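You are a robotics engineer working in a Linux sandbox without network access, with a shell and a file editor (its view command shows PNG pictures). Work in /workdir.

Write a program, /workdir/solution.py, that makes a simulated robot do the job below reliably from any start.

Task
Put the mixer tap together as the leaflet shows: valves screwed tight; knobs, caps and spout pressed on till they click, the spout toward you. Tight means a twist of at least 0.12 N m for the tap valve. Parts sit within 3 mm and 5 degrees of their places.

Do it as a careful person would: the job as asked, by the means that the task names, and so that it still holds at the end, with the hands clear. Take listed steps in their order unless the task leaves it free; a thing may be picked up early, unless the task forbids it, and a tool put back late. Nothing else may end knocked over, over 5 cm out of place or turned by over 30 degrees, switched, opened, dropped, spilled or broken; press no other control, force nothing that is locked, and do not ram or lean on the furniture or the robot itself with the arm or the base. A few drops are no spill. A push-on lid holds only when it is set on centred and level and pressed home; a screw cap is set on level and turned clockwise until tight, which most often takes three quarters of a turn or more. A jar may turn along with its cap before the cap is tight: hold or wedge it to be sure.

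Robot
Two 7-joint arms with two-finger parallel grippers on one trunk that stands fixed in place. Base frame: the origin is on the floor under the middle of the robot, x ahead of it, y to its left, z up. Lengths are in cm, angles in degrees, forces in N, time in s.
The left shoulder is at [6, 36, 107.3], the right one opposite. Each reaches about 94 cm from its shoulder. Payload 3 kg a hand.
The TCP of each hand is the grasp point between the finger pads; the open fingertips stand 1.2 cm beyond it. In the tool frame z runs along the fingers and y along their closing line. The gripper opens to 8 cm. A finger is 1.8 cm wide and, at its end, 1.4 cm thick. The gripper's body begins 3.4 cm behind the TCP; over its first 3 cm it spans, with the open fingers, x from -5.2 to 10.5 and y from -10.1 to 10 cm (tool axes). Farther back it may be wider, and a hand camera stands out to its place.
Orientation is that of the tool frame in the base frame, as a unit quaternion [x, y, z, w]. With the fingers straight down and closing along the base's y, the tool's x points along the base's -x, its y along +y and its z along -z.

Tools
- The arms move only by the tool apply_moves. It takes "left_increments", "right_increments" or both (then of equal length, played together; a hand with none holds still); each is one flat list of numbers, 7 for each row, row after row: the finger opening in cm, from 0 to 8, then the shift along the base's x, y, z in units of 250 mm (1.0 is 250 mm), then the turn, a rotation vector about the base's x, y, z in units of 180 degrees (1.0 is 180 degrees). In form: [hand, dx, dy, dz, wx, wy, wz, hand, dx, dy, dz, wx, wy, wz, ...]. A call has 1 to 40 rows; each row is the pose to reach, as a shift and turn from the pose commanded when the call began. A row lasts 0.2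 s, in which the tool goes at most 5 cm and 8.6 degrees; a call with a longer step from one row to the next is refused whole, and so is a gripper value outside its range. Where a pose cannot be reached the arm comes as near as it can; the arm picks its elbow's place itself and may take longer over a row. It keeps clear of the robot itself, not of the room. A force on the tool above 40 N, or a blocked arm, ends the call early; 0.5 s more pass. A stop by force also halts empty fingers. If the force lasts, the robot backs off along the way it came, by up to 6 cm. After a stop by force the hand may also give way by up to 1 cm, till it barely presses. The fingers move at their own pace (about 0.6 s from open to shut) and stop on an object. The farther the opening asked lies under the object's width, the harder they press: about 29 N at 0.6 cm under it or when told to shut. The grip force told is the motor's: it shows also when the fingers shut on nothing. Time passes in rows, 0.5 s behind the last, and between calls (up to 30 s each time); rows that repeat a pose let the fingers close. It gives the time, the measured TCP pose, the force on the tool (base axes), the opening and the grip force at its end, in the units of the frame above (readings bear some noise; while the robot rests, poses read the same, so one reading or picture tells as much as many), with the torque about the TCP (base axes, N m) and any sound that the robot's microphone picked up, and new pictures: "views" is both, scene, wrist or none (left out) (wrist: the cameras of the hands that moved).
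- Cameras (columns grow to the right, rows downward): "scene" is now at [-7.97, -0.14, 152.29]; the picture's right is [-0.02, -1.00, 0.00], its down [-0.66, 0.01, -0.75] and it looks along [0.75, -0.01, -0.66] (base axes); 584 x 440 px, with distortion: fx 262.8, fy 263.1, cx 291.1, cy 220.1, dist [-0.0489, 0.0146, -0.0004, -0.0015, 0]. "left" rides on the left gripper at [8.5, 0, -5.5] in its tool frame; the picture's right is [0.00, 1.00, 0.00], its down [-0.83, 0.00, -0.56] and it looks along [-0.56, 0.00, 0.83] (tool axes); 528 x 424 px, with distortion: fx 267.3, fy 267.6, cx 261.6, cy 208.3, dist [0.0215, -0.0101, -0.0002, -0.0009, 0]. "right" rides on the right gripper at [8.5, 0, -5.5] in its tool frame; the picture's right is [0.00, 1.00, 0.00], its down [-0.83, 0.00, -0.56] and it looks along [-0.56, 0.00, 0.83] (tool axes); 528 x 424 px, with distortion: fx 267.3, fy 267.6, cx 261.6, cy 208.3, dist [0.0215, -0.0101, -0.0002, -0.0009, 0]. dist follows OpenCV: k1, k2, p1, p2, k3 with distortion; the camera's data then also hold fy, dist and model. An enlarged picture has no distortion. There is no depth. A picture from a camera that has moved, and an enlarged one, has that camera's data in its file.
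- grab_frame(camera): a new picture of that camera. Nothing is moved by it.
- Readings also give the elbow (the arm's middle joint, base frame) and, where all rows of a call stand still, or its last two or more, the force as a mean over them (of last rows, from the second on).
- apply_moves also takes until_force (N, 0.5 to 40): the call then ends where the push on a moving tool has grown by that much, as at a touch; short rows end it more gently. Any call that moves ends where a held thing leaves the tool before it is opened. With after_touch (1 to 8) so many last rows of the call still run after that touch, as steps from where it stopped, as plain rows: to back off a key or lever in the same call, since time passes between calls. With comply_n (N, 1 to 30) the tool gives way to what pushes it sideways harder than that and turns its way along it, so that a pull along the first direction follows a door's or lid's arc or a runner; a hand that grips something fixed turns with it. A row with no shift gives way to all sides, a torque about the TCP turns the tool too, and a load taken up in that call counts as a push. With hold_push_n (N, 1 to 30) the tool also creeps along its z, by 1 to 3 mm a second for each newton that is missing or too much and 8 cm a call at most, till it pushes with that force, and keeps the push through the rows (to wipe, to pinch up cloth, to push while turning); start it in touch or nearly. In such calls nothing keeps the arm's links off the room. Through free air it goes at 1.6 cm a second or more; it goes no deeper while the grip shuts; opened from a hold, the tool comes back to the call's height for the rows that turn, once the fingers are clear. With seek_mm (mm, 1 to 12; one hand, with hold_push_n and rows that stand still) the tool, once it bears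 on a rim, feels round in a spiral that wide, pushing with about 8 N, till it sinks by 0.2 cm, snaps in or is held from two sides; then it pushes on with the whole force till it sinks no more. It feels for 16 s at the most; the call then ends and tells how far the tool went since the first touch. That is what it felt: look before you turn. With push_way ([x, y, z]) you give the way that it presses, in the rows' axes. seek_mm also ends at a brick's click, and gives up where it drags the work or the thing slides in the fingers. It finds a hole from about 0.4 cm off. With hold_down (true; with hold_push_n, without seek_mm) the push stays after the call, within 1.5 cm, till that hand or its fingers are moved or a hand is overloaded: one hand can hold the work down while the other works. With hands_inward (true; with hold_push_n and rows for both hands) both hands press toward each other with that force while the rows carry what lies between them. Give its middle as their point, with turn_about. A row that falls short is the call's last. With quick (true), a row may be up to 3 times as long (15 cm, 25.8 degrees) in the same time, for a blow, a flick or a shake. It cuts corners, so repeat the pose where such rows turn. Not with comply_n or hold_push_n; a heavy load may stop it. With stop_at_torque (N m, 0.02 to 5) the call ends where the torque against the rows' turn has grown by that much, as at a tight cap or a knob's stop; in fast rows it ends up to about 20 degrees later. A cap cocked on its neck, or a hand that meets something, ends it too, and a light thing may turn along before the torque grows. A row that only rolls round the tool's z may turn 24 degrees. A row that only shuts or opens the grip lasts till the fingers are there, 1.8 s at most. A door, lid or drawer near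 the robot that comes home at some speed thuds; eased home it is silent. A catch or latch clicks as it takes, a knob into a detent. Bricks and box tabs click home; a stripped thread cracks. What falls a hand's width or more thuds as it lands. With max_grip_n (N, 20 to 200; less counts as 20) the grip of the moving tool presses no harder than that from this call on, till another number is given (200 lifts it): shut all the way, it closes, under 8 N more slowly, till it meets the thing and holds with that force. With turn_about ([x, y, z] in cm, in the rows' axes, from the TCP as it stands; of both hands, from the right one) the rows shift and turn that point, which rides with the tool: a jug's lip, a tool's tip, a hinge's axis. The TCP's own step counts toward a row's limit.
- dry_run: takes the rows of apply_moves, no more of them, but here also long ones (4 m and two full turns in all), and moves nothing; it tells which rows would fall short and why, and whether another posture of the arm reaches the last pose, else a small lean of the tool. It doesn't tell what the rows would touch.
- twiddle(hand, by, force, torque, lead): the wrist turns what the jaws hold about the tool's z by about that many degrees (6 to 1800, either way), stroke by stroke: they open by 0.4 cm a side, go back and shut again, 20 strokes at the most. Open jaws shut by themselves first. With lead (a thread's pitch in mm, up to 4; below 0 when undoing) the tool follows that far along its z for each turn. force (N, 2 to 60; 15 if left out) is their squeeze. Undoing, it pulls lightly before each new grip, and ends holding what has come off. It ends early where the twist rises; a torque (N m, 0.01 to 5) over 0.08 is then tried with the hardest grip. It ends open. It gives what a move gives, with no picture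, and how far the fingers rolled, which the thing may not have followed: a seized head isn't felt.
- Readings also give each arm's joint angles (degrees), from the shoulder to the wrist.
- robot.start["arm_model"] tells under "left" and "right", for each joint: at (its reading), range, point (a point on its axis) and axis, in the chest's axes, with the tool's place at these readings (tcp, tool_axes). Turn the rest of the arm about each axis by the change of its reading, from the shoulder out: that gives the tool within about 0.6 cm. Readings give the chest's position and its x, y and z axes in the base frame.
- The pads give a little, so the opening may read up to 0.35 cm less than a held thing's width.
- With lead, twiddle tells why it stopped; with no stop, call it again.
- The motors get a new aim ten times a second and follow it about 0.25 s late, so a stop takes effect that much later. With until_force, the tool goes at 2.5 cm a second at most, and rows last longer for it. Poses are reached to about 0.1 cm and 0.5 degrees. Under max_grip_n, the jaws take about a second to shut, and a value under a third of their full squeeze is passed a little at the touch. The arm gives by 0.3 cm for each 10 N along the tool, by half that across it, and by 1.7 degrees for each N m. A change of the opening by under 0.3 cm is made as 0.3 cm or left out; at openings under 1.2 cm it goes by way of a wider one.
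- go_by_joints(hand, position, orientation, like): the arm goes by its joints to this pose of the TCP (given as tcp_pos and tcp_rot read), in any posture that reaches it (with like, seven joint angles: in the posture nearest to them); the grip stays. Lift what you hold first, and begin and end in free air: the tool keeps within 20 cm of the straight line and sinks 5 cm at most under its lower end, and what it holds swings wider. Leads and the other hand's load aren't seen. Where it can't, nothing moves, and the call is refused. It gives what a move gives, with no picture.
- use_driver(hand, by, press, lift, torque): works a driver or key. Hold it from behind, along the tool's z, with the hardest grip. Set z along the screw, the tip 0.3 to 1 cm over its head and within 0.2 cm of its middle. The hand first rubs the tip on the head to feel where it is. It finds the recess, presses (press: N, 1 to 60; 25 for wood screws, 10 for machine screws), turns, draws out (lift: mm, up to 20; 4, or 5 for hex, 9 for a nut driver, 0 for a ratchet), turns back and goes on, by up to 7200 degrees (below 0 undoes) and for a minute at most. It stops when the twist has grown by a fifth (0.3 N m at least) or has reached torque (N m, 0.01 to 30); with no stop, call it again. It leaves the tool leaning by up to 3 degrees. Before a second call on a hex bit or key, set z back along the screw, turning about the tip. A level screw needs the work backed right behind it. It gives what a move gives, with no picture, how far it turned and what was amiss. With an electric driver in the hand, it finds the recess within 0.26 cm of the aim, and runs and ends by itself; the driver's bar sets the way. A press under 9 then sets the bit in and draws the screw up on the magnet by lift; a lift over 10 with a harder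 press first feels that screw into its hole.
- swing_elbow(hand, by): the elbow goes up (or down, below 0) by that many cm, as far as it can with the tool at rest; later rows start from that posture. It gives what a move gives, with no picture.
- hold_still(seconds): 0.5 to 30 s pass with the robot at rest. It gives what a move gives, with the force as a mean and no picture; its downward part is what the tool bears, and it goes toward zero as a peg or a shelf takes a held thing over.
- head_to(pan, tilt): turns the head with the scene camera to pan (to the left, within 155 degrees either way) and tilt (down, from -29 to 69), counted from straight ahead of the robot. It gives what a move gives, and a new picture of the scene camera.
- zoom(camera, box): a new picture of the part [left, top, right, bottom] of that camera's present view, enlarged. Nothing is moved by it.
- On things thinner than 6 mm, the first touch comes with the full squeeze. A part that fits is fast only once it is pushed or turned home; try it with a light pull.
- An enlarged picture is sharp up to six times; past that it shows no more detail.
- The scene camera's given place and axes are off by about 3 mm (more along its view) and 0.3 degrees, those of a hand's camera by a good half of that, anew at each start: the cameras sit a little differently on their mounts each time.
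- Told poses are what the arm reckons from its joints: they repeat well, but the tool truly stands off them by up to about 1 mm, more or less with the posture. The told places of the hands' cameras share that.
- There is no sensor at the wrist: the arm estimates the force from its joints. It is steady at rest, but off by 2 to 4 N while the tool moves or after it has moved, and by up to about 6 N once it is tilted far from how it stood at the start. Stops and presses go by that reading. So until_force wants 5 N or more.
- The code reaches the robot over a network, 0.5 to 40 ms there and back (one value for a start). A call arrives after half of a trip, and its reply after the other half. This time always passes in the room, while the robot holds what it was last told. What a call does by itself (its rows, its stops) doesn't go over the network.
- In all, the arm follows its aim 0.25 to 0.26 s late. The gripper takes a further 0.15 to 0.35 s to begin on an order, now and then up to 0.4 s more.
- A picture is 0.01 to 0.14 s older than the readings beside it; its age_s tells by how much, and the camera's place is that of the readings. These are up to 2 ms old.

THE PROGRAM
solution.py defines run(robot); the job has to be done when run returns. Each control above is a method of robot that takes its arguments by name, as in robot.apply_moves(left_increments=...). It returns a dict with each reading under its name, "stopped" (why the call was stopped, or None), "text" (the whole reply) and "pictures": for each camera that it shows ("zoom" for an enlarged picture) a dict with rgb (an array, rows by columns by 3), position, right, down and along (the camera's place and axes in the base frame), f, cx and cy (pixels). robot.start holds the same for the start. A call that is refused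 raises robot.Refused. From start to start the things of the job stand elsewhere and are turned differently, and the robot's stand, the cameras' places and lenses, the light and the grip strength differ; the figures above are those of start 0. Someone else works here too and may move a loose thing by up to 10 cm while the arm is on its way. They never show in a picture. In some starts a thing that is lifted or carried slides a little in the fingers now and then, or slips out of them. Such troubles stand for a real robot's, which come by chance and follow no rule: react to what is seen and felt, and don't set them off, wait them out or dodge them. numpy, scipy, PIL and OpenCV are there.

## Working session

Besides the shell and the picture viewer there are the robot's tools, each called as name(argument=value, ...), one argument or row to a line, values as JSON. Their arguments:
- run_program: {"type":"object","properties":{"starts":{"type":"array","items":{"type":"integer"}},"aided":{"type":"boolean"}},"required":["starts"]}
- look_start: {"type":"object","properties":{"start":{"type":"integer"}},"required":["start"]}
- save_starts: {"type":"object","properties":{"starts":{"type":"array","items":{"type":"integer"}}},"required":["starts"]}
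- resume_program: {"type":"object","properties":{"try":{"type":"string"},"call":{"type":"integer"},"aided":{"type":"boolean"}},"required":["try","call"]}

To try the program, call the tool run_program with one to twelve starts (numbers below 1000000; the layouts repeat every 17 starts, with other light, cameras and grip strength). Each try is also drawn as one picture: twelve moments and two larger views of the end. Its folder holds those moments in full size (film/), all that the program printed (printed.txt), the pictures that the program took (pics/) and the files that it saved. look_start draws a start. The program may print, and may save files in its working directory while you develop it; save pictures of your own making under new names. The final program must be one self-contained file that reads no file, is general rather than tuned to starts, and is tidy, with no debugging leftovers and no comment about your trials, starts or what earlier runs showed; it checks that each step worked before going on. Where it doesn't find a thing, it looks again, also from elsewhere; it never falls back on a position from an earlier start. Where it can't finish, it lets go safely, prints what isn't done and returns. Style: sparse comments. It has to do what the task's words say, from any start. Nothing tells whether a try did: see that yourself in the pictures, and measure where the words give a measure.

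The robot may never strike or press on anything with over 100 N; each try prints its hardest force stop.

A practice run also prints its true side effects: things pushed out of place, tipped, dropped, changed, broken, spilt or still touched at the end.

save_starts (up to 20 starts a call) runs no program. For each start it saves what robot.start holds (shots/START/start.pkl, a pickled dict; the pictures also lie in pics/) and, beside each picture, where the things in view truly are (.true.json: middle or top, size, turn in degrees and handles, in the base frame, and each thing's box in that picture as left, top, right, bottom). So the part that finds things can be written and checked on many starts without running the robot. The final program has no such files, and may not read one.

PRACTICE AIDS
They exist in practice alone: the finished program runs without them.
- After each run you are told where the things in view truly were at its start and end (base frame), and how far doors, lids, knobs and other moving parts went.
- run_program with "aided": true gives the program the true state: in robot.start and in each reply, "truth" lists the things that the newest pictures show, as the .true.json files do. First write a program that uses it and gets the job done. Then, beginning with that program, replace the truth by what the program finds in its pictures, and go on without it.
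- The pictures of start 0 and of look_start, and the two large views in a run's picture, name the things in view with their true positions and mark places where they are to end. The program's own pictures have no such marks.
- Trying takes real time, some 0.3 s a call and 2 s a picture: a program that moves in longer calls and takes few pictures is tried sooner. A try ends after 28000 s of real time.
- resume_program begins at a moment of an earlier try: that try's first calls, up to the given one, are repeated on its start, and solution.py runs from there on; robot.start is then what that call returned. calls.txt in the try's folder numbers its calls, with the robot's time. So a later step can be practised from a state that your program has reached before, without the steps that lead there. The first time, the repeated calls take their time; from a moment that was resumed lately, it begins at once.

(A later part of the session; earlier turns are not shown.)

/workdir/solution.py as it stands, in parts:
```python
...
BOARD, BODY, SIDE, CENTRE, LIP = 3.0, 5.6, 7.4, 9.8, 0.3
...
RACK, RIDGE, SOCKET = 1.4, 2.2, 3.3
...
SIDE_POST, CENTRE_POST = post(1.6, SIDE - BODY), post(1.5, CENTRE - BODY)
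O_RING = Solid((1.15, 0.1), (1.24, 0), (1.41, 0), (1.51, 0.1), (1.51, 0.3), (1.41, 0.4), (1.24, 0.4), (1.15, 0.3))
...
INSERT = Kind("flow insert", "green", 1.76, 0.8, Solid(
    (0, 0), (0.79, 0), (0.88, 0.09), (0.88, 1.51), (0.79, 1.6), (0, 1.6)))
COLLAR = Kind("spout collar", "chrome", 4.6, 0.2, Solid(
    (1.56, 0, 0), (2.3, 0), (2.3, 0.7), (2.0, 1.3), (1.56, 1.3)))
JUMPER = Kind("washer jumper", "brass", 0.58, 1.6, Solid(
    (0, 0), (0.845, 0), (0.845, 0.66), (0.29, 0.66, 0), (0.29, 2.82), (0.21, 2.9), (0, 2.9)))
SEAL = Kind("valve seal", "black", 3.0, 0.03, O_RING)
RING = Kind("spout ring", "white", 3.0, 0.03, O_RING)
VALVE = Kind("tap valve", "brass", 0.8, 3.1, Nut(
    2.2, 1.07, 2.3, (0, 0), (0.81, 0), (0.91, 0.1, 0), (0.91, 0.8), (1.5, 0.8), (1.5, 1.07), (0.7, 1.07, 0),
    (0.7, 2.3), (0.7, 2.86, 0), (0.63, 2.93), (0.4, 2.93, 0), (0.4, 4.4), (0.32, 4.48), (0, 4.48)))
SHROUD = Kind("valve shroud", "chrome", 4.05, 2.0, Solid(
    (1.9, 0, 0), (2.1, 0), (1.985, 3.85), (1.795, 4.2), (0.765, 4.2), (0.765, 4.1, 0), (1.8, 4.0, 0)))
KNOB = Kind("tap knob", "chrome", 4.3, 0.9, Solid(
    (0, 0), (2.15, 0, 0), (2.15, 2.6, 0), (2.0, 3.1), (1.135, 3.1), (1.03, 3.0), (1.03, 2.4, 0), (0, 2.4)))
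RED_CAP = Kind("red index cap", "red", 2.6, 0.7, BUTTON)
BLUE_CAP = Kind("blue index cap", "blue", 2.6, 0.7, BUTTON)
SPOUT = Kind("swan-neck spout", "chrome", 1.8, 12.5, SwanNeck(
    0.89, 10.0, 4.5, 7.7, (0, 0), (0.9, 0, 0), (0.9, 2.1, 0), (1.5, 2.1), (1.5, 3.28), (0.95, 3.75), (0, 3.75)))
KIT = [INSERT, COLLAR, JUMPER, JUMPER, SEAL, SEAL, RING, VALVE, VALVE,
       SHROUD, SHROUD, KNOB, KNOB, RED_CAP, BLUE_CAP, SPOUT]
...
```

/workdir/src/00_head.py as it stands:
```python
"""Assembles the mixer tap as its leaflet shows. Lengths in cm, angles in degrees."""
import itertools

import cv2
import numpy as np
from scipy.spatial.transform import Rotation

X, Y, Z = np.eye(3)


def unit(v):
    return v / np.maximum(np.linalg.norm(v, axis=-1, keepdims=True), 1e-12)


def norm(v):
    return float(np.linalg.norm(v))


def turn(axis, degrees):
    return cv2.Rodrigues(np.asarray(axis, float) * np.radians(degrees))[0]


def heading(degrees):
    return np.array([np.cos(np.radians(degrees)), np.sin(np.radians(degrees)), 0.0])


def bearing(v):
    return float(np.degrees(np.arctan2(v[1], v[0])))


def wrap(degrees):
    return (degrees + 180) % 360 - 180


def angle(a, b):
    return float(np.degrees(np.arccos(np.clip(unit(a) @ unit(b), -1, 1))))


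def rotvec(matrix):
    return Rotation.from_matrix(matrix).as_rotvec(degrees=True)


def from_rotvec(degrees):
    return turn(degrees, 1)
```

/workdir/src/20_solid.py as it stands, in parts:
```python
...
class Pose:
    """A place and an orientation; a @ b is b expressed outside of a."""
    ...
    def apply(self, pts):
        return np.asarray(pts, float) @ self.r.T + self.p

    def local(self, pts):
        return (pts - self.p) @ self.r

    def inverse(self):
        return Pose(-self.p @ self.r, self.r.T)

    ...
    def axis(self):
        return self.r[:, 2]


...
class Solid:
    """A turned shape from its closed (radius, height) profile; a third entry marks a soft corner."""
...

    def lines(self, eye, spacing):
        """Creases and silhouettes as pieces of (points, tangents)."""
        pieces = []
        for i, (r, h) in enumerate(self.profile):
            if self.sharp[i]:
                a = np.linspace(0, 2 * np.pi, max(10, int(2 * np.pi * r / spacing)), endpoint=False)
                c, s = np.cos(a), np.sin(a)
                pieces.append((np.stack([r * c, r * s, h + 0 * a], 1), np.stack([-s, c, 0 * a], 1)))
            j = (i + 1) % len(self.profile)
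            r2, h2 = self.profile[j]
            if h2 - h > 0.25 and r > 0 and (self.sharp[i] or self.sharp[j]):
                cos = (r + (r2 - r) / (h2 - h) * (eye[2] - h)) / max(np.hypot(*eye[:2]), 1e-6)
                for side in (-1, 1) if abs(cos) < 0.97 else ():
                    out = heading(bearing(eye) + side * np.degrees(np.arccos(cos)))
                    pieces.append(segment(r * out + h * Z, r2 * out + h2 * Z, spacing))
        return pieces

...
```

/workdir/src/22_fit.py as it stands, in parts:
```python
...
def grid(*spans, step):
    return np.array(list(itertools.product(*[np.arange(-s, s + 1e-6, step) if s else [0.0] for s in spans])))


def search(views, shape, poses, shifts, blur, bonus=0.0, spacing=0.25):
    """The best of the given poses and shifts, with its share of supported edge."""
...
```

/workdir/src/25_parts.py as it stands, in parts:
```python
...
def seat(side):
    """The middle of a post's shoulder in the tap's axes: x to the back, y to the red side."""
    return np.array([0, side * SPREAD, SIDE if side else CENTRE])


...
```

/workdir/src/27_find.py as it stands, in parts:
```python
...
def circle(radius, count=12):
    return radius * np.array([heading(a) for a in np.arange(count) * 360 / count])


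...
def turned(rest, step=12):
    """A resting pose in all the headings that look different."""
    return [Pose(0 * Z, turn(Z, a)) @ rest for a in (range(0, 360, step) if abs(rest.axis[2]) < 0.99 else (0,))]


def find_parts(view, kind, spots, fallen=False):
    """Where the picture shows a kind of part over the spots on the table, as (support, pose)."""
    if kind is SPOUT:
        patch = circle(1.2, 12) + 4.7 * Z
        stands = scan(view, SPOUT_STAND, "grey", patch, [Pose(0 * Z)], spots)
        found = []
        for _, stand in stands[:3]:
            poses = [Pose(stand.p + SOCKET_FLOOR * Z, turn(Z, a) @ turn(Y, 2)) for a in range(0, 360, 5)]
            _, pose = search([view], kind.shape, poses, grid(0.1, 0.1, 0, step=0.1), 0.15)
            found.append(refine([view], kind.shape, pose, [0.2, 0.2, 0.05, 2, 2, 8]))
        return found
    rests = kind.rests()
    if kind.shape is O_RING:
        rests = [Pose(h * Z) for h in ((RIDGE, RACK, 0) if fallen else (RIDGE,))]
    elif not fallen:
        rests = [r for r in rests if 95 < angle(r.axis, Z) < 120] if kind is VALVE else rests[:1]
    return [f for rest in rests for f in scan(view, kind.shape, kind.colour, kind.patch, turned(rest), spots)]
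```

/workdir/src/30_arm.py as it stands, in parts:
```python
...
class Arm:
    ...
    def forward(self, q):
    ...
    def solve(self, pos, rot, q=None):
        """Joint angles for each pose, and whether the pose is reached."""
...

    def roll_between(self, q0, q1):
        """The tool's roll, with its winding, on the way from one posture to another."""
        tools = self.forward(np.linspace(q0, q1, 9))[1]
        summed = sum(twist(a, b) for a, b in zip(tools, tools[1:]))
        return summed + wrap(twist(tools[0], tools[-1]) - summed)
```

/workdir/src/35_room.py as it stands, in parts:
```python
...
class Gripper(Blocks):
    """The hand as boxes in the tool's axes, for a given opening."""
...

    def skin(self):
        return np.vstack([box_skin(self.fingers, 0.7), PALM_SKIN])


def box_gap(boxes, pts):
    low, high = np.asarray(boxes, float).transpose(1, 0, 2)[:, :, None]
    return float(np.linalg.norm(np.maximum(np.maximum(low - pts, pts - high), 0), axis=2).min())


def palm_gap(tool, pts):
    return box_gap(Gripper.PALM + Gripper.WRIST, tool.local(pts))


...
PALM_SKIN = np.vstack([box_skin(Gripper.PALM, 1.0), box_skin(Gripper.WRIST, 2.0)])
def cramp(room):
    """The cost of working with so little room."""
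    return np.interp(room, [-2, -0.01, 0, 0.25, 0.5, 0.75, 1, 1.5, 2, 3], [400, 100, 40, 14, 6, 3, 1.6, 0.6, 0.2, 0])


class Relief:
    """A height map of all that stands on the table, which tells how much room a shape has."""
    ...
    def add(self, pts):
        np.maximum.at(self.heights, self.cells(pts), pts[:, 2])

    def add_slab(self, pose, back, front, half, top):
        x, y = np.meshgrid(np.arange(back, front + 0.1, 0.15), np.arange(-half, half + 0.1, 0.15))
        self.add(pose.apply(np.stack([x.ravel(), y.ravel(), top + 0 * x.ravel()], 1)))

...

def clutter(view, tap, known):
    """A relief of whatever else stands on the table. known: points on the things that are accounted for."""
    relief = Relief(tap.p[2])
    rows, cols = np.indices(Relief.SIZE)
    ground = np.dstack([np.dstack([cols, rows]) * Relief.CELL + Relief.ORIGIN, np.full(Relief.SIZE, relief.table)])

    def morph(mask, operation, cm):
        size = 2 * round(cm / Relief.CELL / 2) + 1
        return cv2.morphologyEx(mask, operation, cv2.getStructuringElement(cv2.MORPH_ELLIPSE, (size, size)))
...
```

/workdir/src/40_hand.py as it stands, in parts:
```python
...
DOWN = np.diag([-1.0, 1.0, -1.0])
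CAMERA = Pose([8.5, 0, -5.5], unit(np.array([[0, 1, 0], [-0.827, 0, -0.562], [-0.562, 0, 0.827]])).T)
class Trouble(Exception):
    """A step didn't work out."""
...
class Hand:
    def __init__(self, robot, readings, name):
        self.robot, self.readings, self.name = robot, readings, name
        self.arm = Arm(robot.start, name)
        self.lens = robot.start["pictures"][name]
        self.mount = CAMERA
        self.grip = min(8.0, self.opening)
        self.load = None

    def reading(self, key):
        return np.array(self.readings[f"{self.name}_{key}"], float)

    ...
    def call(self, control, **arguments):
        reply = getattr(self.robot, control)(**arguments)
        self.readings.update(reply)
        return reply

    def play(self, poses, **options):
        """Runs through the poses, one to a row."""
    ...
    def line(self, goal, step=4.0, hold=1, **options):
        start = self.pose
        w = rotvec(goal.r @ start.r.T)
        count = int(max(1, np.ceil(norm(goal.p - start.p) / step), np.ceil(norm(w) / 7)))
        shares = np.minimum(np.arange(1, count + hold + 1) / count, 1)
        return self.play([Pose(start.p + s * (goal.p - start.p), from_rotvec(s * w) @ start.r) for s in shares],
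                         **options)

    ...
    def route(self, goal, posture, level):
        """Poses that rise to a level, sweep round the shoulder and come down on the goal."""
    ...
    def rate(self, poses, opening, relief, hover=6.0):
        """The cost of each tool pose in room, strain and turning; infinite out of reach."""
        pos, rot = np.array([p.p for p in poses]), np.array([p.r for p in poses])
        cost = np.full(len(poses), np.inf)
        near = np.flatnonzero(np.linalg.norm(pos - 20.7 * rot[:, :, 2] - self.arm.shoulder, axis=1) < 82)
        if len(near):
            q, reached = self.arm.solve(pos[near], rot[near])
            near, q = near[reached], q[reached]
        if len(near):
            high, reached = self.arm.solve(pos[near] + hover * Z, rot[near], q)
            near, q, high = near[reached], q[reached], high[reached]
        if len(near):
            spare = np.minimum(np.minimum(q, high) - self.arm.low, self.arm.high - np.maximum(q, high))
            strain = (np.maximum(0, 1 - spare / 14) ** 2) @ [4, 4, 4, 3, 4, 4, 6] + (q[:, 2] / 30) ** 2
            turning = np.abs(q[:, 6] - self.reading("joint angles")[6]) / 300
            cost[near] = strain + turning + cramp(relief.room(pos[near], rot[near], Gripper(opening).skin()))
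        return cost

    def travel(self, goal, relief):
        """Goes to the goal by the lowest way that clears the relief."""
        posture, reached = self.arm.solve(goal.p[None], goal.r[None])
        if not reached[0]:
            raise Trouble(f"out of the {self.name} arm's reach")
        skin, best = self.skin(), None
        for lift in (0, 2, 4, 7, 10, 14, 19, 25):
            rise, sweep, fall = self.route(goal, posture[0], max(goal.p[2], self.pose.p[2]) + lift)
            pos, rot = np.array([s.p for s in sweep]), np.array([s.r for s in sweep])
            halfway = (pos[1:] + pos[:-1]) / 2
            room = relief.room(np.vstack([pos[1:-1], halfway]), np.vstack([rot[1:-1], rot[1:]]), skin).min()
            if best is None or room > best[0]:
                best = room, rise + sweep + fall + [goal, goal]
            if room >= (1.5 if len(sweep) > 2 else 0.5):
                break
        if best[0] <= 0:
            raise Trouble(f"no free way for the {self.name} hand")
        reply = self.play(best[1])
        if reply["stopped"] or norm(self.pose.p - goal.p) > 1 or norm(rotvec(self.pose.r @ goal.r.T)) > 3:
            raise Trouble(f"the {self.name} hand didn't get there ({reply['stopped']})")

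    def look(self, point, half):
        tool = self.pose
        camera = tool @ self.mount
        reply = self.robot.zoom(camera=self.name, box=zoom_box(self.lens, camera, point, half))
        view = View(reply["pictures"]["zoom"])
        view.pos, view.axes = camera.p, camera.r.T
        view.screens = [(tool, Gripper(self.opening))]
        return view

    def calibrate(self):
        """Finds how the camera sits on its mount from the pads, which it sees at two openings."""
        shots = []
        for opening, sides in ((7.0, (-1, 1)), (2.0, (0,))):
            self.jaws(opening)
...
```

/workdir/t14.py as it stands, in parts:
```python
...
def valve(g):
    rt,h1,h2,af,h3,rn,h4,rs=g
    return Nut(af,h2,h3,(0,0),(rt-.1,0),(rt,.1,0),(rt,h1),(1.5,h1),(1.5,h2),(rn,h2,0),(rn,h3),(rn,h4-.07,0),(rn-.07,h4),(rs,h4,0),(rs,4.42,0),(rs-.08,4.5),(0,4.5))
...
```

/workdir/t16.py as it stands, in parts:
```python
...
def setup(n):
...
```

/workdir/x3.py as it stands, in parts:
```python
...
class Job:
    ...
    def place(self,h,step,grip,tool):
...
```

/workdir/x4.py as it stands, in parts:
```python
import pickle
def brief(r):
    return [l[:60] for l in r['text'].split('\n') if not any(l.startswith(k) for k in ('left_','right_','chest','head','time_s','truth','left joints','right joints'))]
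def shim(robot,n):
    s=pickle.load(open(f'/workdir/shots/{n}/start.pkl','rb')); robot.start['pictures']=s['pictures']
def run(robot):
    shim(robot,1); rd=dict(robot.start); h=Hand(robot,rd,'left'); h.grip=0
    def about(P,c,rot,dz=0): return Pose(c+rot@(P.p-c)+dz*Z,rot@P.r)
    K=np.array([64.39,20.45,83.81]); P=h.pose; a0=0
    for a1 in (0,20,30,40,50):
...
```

View /workdir/tmp/a.png

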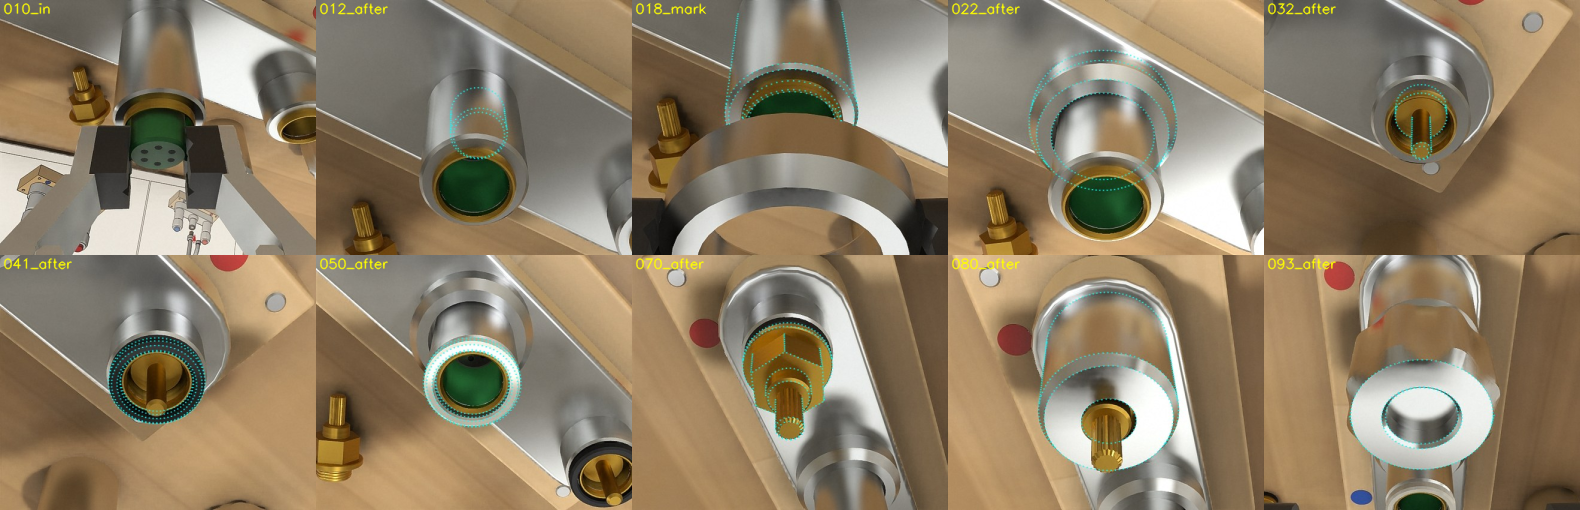

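```bash
cd /workdir && python - <<'E'
import re
# --- shapes
s=open('src/20_solid.py').read()
s=s.replace('''    def lines(self, eye, spacing):
        corners =''','''    def skin(self):
        hexagon = Solid(*((r, h) for h in self.span for r in (0, self.flats / np.sqrt(3))))
        return np.vstack([super().skin(), hexagon.skin()])

    def lines(self, eye, spacing):
        corners =''')
s=s.replace('''hexagon = Solid(*((r, h) for h in self.span for r in (0, self.flats / np.sqrt(3))))
        return np.vstack([super().skin(), hexagon.skin()])''','''corner, (low, high) = self.flats / np.sqrt(3), self.span
        return np.vstack([super().skin(), Solid((0, low), (corner, low), (corner, high), (0, high)).skin()])''')
open('src/20_solid.py','w').write(s)

# --- relief
s=open('src/35_room.py').read()
old=s[s.index("    def add_slab("):s.index("def clutter(")]
new='''    def gap(self, pts):
        """For each row of points the gap to the relief, up to 3; below 0 if they meet."""
        if self.layers is None:
            self.layers = [cv2.morphologyEx(self.heights, cv2.MORPH_CLOSE, np.ones((3, 3), np.uint8))]
            for before, gap in zip((0,) + self.GAPS, self.GAPS):
                size = 2 * round((gap - before) / self.CELL) + 1
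                disc = cv2.getStructuringElement(cv2.MORPH_ELLIPSE, (size, size))
                self.layers.append(cv2.dilate(self.layers[-1], disc) + 0.85 * (gap - before))
        cells, z = self.cells(pts), pts[..., 2]
        depth = (np.maximum(self.layers[0][cells], self.table) - z).max(1)
        gaps = np.zeros(len(pts))
        for gap, layer in zip(self.GAPS, self.layers[1:]):
            gaps[(z > layer[cells]).all(1)] = gap
        return np.where(depth > 0, -0.1 - 0.3 * depth, gaps)

    def room(self, pos, rot, skin):
        """The gap for each pose of a hand, whose palm also keeps off the table."""
        pts = pos[:, None] + skin @ rot.transpose(0, 2, 1)
        return np.minimum(self.gap(pts), pts[:, skin[:, 2] < -3.3, 2].min(1) - self.table)


'''
s=s.replace(old,new)
s=s.replace('''        np.maximum.at(self.heights, self.cells(pts), pts[:, 2])
''','''        np.maximum.at(self.heights, self.cells(pts), pts[:, 2])
        self.layers = None
''')
open('src/35_room.py','w').write(s)

s=open('src/30_arm.py').read()
s=s.replace('''    def roll_between(''','''    def links(self, q):
        """Points along the middle of the forearm and the wrist, for each posture."""
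        tcp, tool, points, _ = self.forward(q)
        elbow, wrist, flange = points[:, 3], points[:, 5], tcp - 20.7 * tool[:, :, 2]
        return np.stack([flange, (flange + wrist) / 2] + [wrist + s * (elbow - wrist) for s in (0, 0.2, 0.4, 0.7)], 1)

    def room(self, q, relief):
        bowl = 6.5 * unit(np.vstack([-Z, circle(1, 6) - Z, circle(1, 6)]))
        return relief.gap((self.links(q)[:, :, None] + bowl).reshape(len(q), -1, 3))

    def roll_between(''')
open('src/30_arm.py','w').write(s)

s=open('src/40_hand.py').read()
s=s.replace('''        self.load = None

''','''        self.load = None
        self.clicked = False

''',1)
s=s.replace('''        self.readings.update(reply)
''','''        self.readings.update(reply)
        self.clicked |= bool(re.search(r"heard:.*(snap|click)", reply["text"]))
''')
s=s.replace('''            cost[near] = strain + turning + cramp(relief.room(pos[near], rot[near], Gripper(opening).skin()))
''','''            room = np.minimum(relief.room(pos[near], rot[near], Gripper(opening).skin()), self.arm.room(q, relief))
            cost[near] = strain + turning + cramp(room)
''')
old=s[s.index("    def travel("):s.index("    def look(")]
new='''    def travel(self, goal, relief):
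        """Goes to the goal by the lowest way that clears the relief."""
        posture, reached = self.arm.solve(goal.p[None], goal.r[None])
        if not reached[0]:
            raise Trouble(f"out of the {self.name} arm's reach")
        skin, best = self.skin(), None
        for lift in (0, 2, 4, 7, 10, 14, 19, 25):
            rise, sweep, fall = self.route(goal, posture[0], max(goal.p[2], self.pose.p[2]) + lift)
            pos, rot = np.array([s.p for s in sweep]), np.array([s.r for s in sweep])
            halfway = (pos[1:] + pos[:-1]) / 2
            room = relief.room(np.vstack([pos[1:-1], halfway]), np.vstack([rot[1:-1], rot[1:]]), skin).min()
            if room > 0 and len(sweep) > 3:
                q = self.arm.solve(pos, rot, np.linspace(self.reading("joint angles"), posture[0], len(pos)))[0]
                room = min(room, self.arm.room(q[1:-1], relief).min())
            if best is None or room > best[0]:
                best = room, rise + sweep + fall + [goal, goal]
            if room >= (1.5 if len(sweep) > 2 else 0.5):
                break
        if best[0] <= 0:
            raise Trouble(f"no free way for the {self.name} hand")
        reply = self.play(best[1])
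        if reply["stopped"] or norm(self.pose.p - goal.p) > 1 or norm(rotvec(self.pose.r @ goal.r.T)) > 3:
            note("travel", brief(reply), self.pose.p - goal.p)
            raise Trouble(f"the {self.name} hand didn't get there ({reply['stopped']})")

    def press(self, forces):
        """Pushes straight down, harder and harder, until a part clicks."""
        for force in forces:
            if not self.clicked:
                reply = self.line(self.pose, hold=11, hold_push_n=force, push_way=[0, 0, -1], comply_n=4)
                note("press", force, brief(reply), self.pose.p, self.reading("wrist_force"))
        return self.clicked

'''
s=s.replace(old,new)
open('src/40_hand.py','w').write(s)
s=open('src/00_head.py').read().replace("import itertools\n","import itertools\nimport re\nfrom collections import namedtuple\n")
open('src/00_head.py','w').write(s)
s=open('src/05_dev.py').read()
s+='''def brief(r):
    return [l[:170] for l in r['text'].split('\\n') if not any(l.startswith(k) for k in ('left_','right_','chest','head','time_s','truth','left joints','right joints'))]
def tru(hand, kind, near):
    T = [t for t in hand.readings.get('truth') or [] if t['name'] == kind.name]
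    if not T: return ''
    t = min(T, key=lambda t: norm(t['centre'] - near.p)); return f"TRUE d{(t['centre'] - near.apply(kind.middle)).round(2)} tilt {t['tilt']}"
'''
open('src/05_dev.py','w').write(s)
E
cat > src/50_grips.py <<'E'
# ---------------------------------------------------------------- grips

PAD = np.array([0, 0, 0.3])
TIPS = np.array([[-0.85, 0, 1.2], [0.85, 0, 1.2]])


class Grip:
    """The tool's pose in a part's axes. The jaws close along the part's y."""

    def __init__(self, kind, pose, cost=0.0):
        self.pose, self.cost = pose, cost
        pts = pose.local(kind.skin)
        between = (np.abs(pts - PAD)[:, ::2] < 0.9).all(1)
        self.width = 2 * np.abs(pts[between, 1]).max(initial=0)
        self.wide = self.width + 1.3
        self.tilt = angle(pose.axis, -Z)


def grip_at(point, rot, anchor=PAD):
    return Pose(point - rot @ anchor, rot)


def top_grip(kind, tilt):
    rot = turn(Y, tilt) @ DOWN
    corner = np.array([-0.8 * np.sign(tilt), 0, 1.2])
    anchor = np.array([-0.45 * np.clip(tilt / 20, -1, 1), 0, 0.75])
    pose = grip_at((kind.tips + (rot @ (anchor - corner))[2]) * Z, rot, anchor)
    return Grip(kind, pose, (abs(tilt) / (7 if kind.shape is O_RING else 14)) ** 1.5)


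def spout_grips():
    shape, grips = SPOUT.shape, []
    arch = shape.rise * Z + shape.bend * (X - turn(Y, 32) @ X)
    for tilt, flip in itertools.product((0, 8, -8, 16, -16, 25, -25), (0, 180)):
        grips.append(Grip(SPOUT, grip_at(arch, turn(Y, tilt) @ turn(Z, flip) @ DOWN), abs(tilt) / 12 + 8 * bool(flip)))
    for height, tilt, flip in itertools.product((6, 8), (45, 60, 80), (0, 180)):
        grips.append(Grip(SPOUT, grip_at(height * Z, turn(Y, -tilt) @ turn(Z, flip) @ DOWN), 2))
    return grips


@functools.cache
def top_grips(kind):
    """Grips on a part that stands the right way up."""
    tilts = (0,) if kind is VALVE else (0, 6, -6, 12, -12, 20, -20, 27, 34, 41)
    grips = spout_grips() if kind is SPOUT else [top_grip(kind, t) for t in tilts]
    return [g for g in grips if palm_gap(g.pose, kind.skin) > 0.3]


def lying(pose):
    """The same pose of a turned part, with its y level and its x upward."""
    y = unit(np.cross(pose.axis, Z))
    return Pose(pose.p, np.column_stack([np.cross(y, pose.axis), y, pose.axis]))


def valve_grips():
    """Grips across the hexagon of a lying valve."""
    grips = []
    for flip, lean in itertools.product((0, 180), (0, 9, 18, 30, 42)):
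        rot = turn(Y, 90 + lean) @ turn(Z, flip) @ DOWN
        grips.append(Grip(VALVE, grip_at((2.08 + lean / 55) * Z, rot, 0.5 * Z), lean / 5))
    return grips


def grips_on(kind, pose):
    return top_grips(kind) if upright(pose) else valve_grips()


def upright(pose):
    return angle(pose.axis, Z) < 20


def spins(kind, pose):
    """The turns about a part's axis under which one grip can be had."""
    if kind is SPOUT or abs(pose.axis[2]) < 0.94:
        return [Pose(0 * Z)]
    return [Pose(0 * Z, turn(Z, a)) for a in range(0, 360, 15)]


def hand_gap(first, second):
    """The room between two hands that hold a part with these grips."""
    pts = first.pose.local(second.pose.apply(Gripper(second.wide).skin()))
    fingers, palm = pts[:-len(PALM_SKIN)], pts[-len(PALM_SKIN):]
    boxes = Gripper(first.wide).fingers
    return min(box_gap(Gripper.PALM + Gripper.WRIST, pts), box_gap(boxes, palm), 8 * box_gap(boxes, fingers))
E
cat > src/60_bench.py <<'E'
# ---------------------------------------------------------------- the bench

# A part's post, and its foot's height over the post's shoulder: clear of all, the lowest and the highest at
# which it is let go, and in the end.
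Step = namedtuple("Step", "kind post clear low high home")

STEPS = [Step(INSERT, 0, 0.3, -0.6, -0.1, -4.0), Step(COLLAR, 0, 0.3, -4.0, -2.4, -4.2),
         *(Step(JUMPER, side, 0.3, -1.0, -0.3, -1.2) for side in (1, -1)),
         *(Step(SEAL, side, 1.7, 0.33, 0.6, 0) for side in (1, -1)), Step(RING, 0, 0.3, 0.1, 0.6, 0),
         *(Step(VALVE, side, 1.7, -0.1, 0.35, -0.3) for side in (1, -1)),
         *(Step(SHROUD, side, 4.2, -1.65, -0.8, -1.75) for side in (1, -1)),
         *(Step(KNOB, side, 4.2, 2.6, 3.05, 2.65) for side in (1, -1)),
         Step(RED_CAP, 1, 5.75, 5.25, 5.5, 5.2), Step(BLUE_CAP, -1, 5.75, 5.25, 5.5, 5.2),
         Step(SPOUT, 0, 0.4, -1.65, -1.2, -1.72)]


def slab(length, width, top, corner=0.0):
    pts = grid(length, width, 0, step=0.25)
    beyond = np.maximum(np.abs(pts[:, :2]) - [length - corner, width - corner], 0)
    return pts[np.linalg.norm(beyond, axis=1) <= corner + 0.01] + top * Z


POSTS = {1: SIDE_POST, 0: CENTRE_POST, -1: SIDE_POST}
TAP_SKIN = np.vstack([slab(4.75, 11.5, BOARD), slab(2.5, 10.25, BODY, 2.5)])
RACK_SKIN = np.vstack([slab(11, 4.5, RACK) - 7.6 * X, slab(7, 0.5, RIDGE) - 10 * X, slab(2.25, 2.25, SOCKET, 2.25)])


class Thing:
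    """A part, which is held, fitted by a step, or else loose. Its pose is None while it isn't known."""

    def __init__(self, kind):
        self.kind = kind
        self.pose = self.held = self.step = None

    @property
    def loose(self):
        return self.held is None and self.step is None

    @property
    def middle(self):
        return self.pose.apply(self.kind.middle)


class Bench:
    """What is known to stand on the table."""

    def __init__(self, tap):
        self.tap, self.table = tap, tap.p[2]
        self.things = [Thing(kind) for kind in KIT]
        self.rack = None
        self.clutter = Relief(self.table)
        self.spots = tap.apply(grid(23, 45, 0, step=0.39))

    def post(self, side):
        return self.tap @ Pose(seat(side))

    def goal(self, step, height):
        """A part's pose on its post; the spout's outlet points to the side of the dots."""
        return self.post(step.post) @ Pose(height * Z, turn(Z, 180))

    def standing(self, without=None):
        return [t for t in self.things if t is not without and t.held is None and t.pose is not None]

    def missing(self):
        return [t for t in self.things if t.loose and t.pose is None]

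    def stack(self, side):
        return [t for t in self.things if t.step and t.step.post == side]

    def points(self, without=None, post=None):
        pts = [self.tap.apply(TAP_SKIN)] + [self.post(s).apply(POSTS[s].skin()) for s in POSTS if s != post]
        pts += [t.pose.apply(t.kind.skin) for t in self.standing(without) if t not in self.stack(post)]
        return np.vstack(pts + ([self.rack.apply(RACK_SKIN)] if self.rack else []))

    def relief(self, without=None, post=None):
        relief = Relief(self.table)
        relief.heights[:] = self.clutter.heights
        relief.add(self.points(without, post))
        return relief

    def screens(self, point, without=None):
        """The things that may hide what lies at the point."""
        near = [t for t in self.standing(without) if norm((t.middle - point)[:2]) < 12]
        return [(self.tap, TAP)] + [(t.pose, t.kind.shape) for t in near]

    def release_height(self, step, grip):
        """How low the part can be brought before the hand meets what is on the post."""
        shoulder = self.post(step.post).p[2]
        rims = np.vstack([POSTS[step.post].profile] +
                         [t.kind.shape.profile + [0, t.pose.p[2] - shoulder] for t in self.stack(step.post)])
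        pts = grip.pose.apply(Gripper(1.3 if step.kind.soft else grip.width).skin())
        over = np.linalg.norm(pts[:, None, :2], axis=2) < rims[:, 0] + 0.15
        margin = np.where(np.arange(len(pts)) < len(pts) - len(PALM_SKIN), 0.06, 0.4)
        return max(step.low, ((rims[:, 1] - (pts[:, 2] - margin)[:, None])[over]).max(initial=-99))

    def take_stock(self, view, spots, fallen=False):
        """Gives the missing things the places at which the view shows them."""
        view.screens.append((self.tap, TAP))
        kinds = dict.fromkeys(t.kind for t in self.missing())
        found = [(merit, kind, pose) for kind in kinds for merit, pose in find_parts(view, kind, spots, fallen)]
        for merit, kind, pose in sorted(found, key=lambda f: -f[0]):
            thing = next((t for t in self.missing() if t.kind is kind), None)
            middle = pose.apply(kind.middle)
            taken = any(norm((t.middle - middle)[:2]) < (3.8 if t.kind.colour == kind.colour == "grey" else 1.8)
                        for t in self.standing())
            if thing and not taken and merit > (0.22 if kind.colour == "brass" or kind is SPOUT else 0.33):
                thing.pose = pose if abs(pose.axis[2]) > 0.94 else lying(pose)
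                note("found", kind.name, merit, pose.p, pose.axis)
        self.align_rack()

    def align_rack(self):
        """The spout stands at one end of the rack and points away from the rings."""
        spout = self.things[-1]
        rings = [t.pose.p for t in self.standing() if t.kind.shape is O_RING and t.pose.p[2] > self.table + 1.8
                 and t.loose and spout.pose and norm((t.pose.p - spout.pose.p)[:2]) < 17]
        if rings and spout.loose:
            self.rack = Pose([*spout.pose.p[:2], self.table], turn(Z, bearing(spout.pose.p - np.mean(rings, 0))))
            spout.pose = self.rack @ Pose(SOCKET_FLOOR * Z, turn(Y, 2))

    def free_spots(self, without, count):
        """Bare places on the table between the robot and the tap, where a part may be set down."""
        relief = self.relief(without)
        spots = self.tap.apply(grid(15, 30, 0, step=1.5))
        gaps = relief.gap(spots[:, None] + np.vstack([circle(2), circle(4, 20)]) + 0.1 * Z)
        cost = np.maximum(np.hypot(spots[:, 0], np.abs(spots[:, 1]) + 36), 70) + 8 * (3 - gaps)
        chosen = []
        for spot in spots[np.argsort(cost)][np.sort(cost) < 110]:
            if len(chosen) < count and all(norm(spot - other) > 7 for other in chosen):
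                chosen.append(spot)
        return chosen
E
cat > src/70_plan.py <<'E'
# ---------------------------------------------------------------- planning

Way = namedtuple("Way", "cost action hand grip tool")
HOVER, RELAY, HAND_OVER, HOPELESS = 6.0, 8.0, 12.0, 90.0


def cheapest(ways):
    return min(ways, key=lambda way: way.cost, default=Way(np.inf, None, None, None, None))


class Planner:
    """Chooses the hands, grips and detours that bring one thing to its place."""

    def __init__(self, bench, hands, step, thing):
        self.bench, self.hands, self.step, self.thing, self.kind = bench, hands, step, thing, step.kind
        self.here, self.there = bench.relief(thing), bench.relief(thing, step.post)
        self.direct, self.spares = functools.cache(self.direct), functools.cache(self.spares)

    def ways(self, action, hand, grip, poses, relief, hover=HOVER):
        """For each pose of the part the best way to have it there with this grip."""
        turns = spins(self.kind, poses[0])
        tools = [pose @ spin @ grip.pose for pose in poses for spin in turns]
        cost = hand.rate(tools, grip.wide, relief, hover)
        eyes = np.array([tool.apply(CAMERA.p) + hover * Z for tool in tools])
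        aims = np.repeat([pose.apply(self.kind.middle) for pose in poses], len(turns), axis=0)
        sights = aims[:, None] + np.linspace(0.2, 0.8, 15)[:, None] * (eyes - aims)[:, None]
        cost = (cost + 6 * (relief.gap(sights) < 0.5)).reshape(len(poses), -1)
        return [Way(row.min(), action, hand, grip, tools[i * len(turns) + row.argmin()]) for i, row in enumerate(cost)]

    def direct(self, hand, grip):
        height = self.bench.release_height(self.step, grip)
        if height > self.step.high or grip.tilt > (8 if self.kind is VALVE else 85 if self.kind is SPOUT else 50):
            return cheapest([])
        goal = self.bench.goal(self.step, height)
        way = self.ways("fit", hand, grip, [goal], self.there, self.step.clear + 2.5 - height)[0]
        return way._replace(cost=way.cost + grip.cost)

    def handed(self, hand, grip):
        other, ways = self.hands[hand is self.hands[0]], []
        for second in top_grips(self.kind):
            cost = HAND_OVER + self.direct(other, second).cost
            for a in (0,) if self.kind is SPOUT else (0, 90, 180, 270) if cost < HOPELESS else ():
                spun = Grip(self.kind, Pose(0 * Z, turn(Z, a)) @ second.pose)
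                ways.append(Way(cost + cramp(hand_gap(grip, spun)), "hand over", other, spun, None))
        return cheapest(ways)

    def finish(self, hand, grip):
        way = self.direct(hand, grip)
        return way if way.cost < HAND_OVER else cheapest([way, self.handed(hand, grip)])

    def takes(self, poses):
        """For each pose, all ways to pick the part up there."""
        columns = [self.ways("pick", hand, grip, poses, self.here)
                   for hand in self.hands for grip in grips_on(self.kind, poses[0])]
        return [[way._replace(cost=way.cost + way.grip.cost) for way in row if way.cost < HOPELESS]
                for row in zip(*columns)]

    def spares(self):
        """Poses in which the part may be set down on the way, and the cost from each of them on."""
        if self.kind is SPOUT:
            poses = [self.bench.goal(self.step, -1.56) @ Pose(0 * Z, turn(Z, a)) for a in range(0, 360, 30)]
        else:
            rest = usual_rest(self.kind)
            rests = [rest] if upright(rest) else [lying(r) for r in turned(rest, 45)]
            poses = [r + spot for spot in self.bench.free_spots(self.thing, 10) for r in rests]
        return poses, [min((way.cost + self.finish(way.hand, way.grip).cost for way in row), default=np.inf)
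                       for row in (self.takes(poses) if poses else [])]

    def relayed(self, hand, grip):
        poses, costs = self.spares()
        ways = self.ways("set down", hand, grip, poses, self.here) if poses else []
        return cheapest(way._replace(cost=way.cost + RELAY + cost) for way, cost in zip(ways, costs))

    def needless(self, cost):
        return cost < RELAY + 4 + HAND_OVER * (self.kind is VALVE)

    def onward(self, hand, grip):
        """What to do next with the part in this hand."""
        way = self.finish(hand, grip)
        return way if self.needless(way.cost) else cheapest([way, self.relayed(hand, grip)])

    def begin(self):
        """How to pick the part up, with the cost of all that follows."""
        takes = sorted(self.takes([self.thing.pose])[0], key=lambda way: way.cost)
        best = cheapest([])
        for follow in (self.finish, self.relayed):
            for way in takes:
                if way.cost < best.cost:
                    best = cheapest([best, way._replace(cost=way.cost + follow(way.hand, way.grip).cost)])
            if self.needless(best.cost):
                break
        return best

    def meetings(self, giver, way):
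        """Poses of the giving hand, low over bare table, at which the other can take the part; the best first."""
        held, taker = giver.load.held, way.hand
        heights = (20, 26) if self.kind is SPOUT else (12, 17)
        tools = [Pose(spot + height * Z, turn(Z, yaw) @ turn(Y, tilt) @ DOWN)
                 for spot in self.bench.free_spots(self.thing, 5) for height in heights
                 for yaw in (60, 90, 120, -60, -90, -120) for tilt in (-85, -60, -45, 45, 60, 85)]
        takes = [tool @ held @ way.grip.pose for tool in tools]
        cost = giver.rate(tools, giver.opening + 2, self.here, 0) + taker.rate(takes, way.grip.wide, self.here, 0)
        order = [i for i in np.argsort(cost)[:60] if cost[i] < HOPELESS]
        if not order:
            return []
        links = [hand.arm.links(hand.arm.solve(np.array([poses[i].p for i in order]),
                                               np.array([poses[i].r for i in order]))[0])
                 for hand, poses in ((giver, tools), (taker, takes))]
        apart = np.linalg.norm(links[0][:, :, None] - links[1][:, None], axis=3).min((1, 2))
        cost = cost[order] + 2 * np.maximum(28 - apart, 0) + [tools[i].p[2] / 10 for i in order]
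        return [tools[order[i]] for i in np.argsort(cost)]
E
python - <<'E'
s=open('/workdir/src/00_head.py').read().replace("import itertools\n","import functools\nimport itertools\n"); open('/workdir/src/00_head.py','w').write(s)
s=open('/workdir/src/27_find.py').read()
s=s.replace('''def find_parts(''','''def usual_rest(kind):
    """Valves lie on their sides; the other parts stand."""
    return next(r for r in kind.rests() if kind is not VALVE or 95 < angle(r.axis, Z) < 120)


def find_parts(''')
s=s.replace("rests = [r for r in rests if 95 < angle(r.axis, Z) < 120] if kind is VALVE else rests[:1]","rests = [usual_rest(kind)]")
open('/workdir/src/27_find.py','w').write(s)
E
cat > t18.py <<'E'
from t16 import *
import types
note=lambda *a,**k:None
def world(n):
    d,T,v,tap=setup(n); b=Bench(tap); T=list(T)
    for t in b.things:
        i=next(i for i,(k,P) in enumerate(T) if k is t.kind); t.pose=T.pop(i)[1]
    b.align_rack(); b.clutter=clutter(v,tap,b.points())
    st=pickle.load(open(f'shots/{n}/start.pkl','rb')); rb=types.SimpleNamespace(start=st); hs=[Hand(rb,dict(st),x) for x in ('left','right')]
    return b,hs
if __name__=='__main__':
  for n in [int(a) for a in sys.argv[1:]]:
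    b,hs=world(n); out=[]; t0=time.time()
    for s in STEPS:
        c=[(Planner(b,hs,s,t),t) for t in b.things if t.kind is s.kind and t.loose]; c=[(p.begin(),p,t) for p,t in c]; w,p,t=min(c,key=lambda x:x[0].cost)
        txt=f'{s.kind.name.split()[-1][:4]}:{w.cost:.0f}'
        if w.hand:
            o=p.onward(w.hand,w.grip); txt+=f'{w.hand.name[0]}{w.grip.tilt:.0f}'+{'fit':'','hand over':'H','set down':'R',None:'?'}[o.action]
            if o.action=='hand over':
                t.held=w.grip.pose.inverse(); w.hand.load=t; m=p.meetings(w.hand,o); w.hand.load=None; t.held=None; txt+=f'{len(m)}'
        out.append(txt); t.step=s; t.pose=b.goal(s,s.home)
    print(n,' '.join(out),round(time.time()-t0),flush=True)
E
ls shots; export OMP_NUM_THREADS=1 OPENBLAS_NUM_THREADS=1; (timeout 550 python t18.py 0 2 4 6 > tmp/o1 2>&1 & timeout 550 python t18.py 1 3 5 7 > tmp/o2 2>&1; wait); cat tmp/o1 tmp/o2
```

```text
0
1
10
11
12
13
14
15
16
2
3
4
5
6
7
8
9
0 inse:0l0 coll:15l0 jump:0l0 jump:3r6 seal:12r0R seal:3r0 ring:9r6 valv:16r99H60 valv:inf shro:2l6 shro:22l27 knob:0l0 knob:1l6 cap:5l20 cap:0r0 spou:10r16R 43
2 inse:0l0 coll:15l0 jump:0l0 jump:1l0 seal:8l12 seal:5r6 ring:20r12 valv:16r90H60 valv:inf shro:0l0 shro:1l6 knob:0l0 knob:1l6 cap:0l0 cap:inf spou:11r25R 57
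4 inse:1l0 coll:16l0 jump:4r20 jump:6r20 seal:11r0R seal:3r0 ring:12r12 valv:24l90R valv:inf shro:3l6 shro:10l27 knob:0l0 knob:1l6 cap:0l0 cap:2r0 spou:11r25R 51
6 inse:1l6 coll:16r6 jump:0l0 jump:1l6 seal:11r0R seal:3r0 ring:17r6 valv:15r90H60 valv:32l120H60 shro:0l0 shro:16r34 knob:0l0 knob:1l6 cap:2l12 cap:0r0 spou:10r16R 70
1 inse:1l0 coll:14l0 jump:0l0 jump:0l0 seal:3l0 seal:3l0 ring:8l6 valv:24l90R valv:inf shro:0l0 shro:1l0 knob:0l0 knob:0l0 cap:0l0 cap:2r12 spou:7l0 28
3 inse:0r0 coll:14l0 jump:0r0 jump:1r0 seal:3r0 seal:3l0 ring:16r6 valv:25r108H60 valv:inf shro:3l6 shro:3r6 knob:1l6 knob:13r34 cap:inf cap:0l0 spou:3r0 66
5 inse:5l12 coll:14l0 jump:1l0 jump:0r0 seal:12r0R seal:3r0 ring:9r6 valv:24l90R valv:inf shro:0l0 shro:1l6 knob:1l0 knob:inf cap:0l0 cap:0r0 spou:10r16R 57
7 inse:1l0 coll:14l0 jump:0l0 jump:inf seal:9l12 seal:3r0 ring:9r6 valv:18r108H60 valv:inf shro:1l0 shro:0r0 knob:0l0 knob:0r0 cap:1l6 cap:47r27 spou:4r8 44
```

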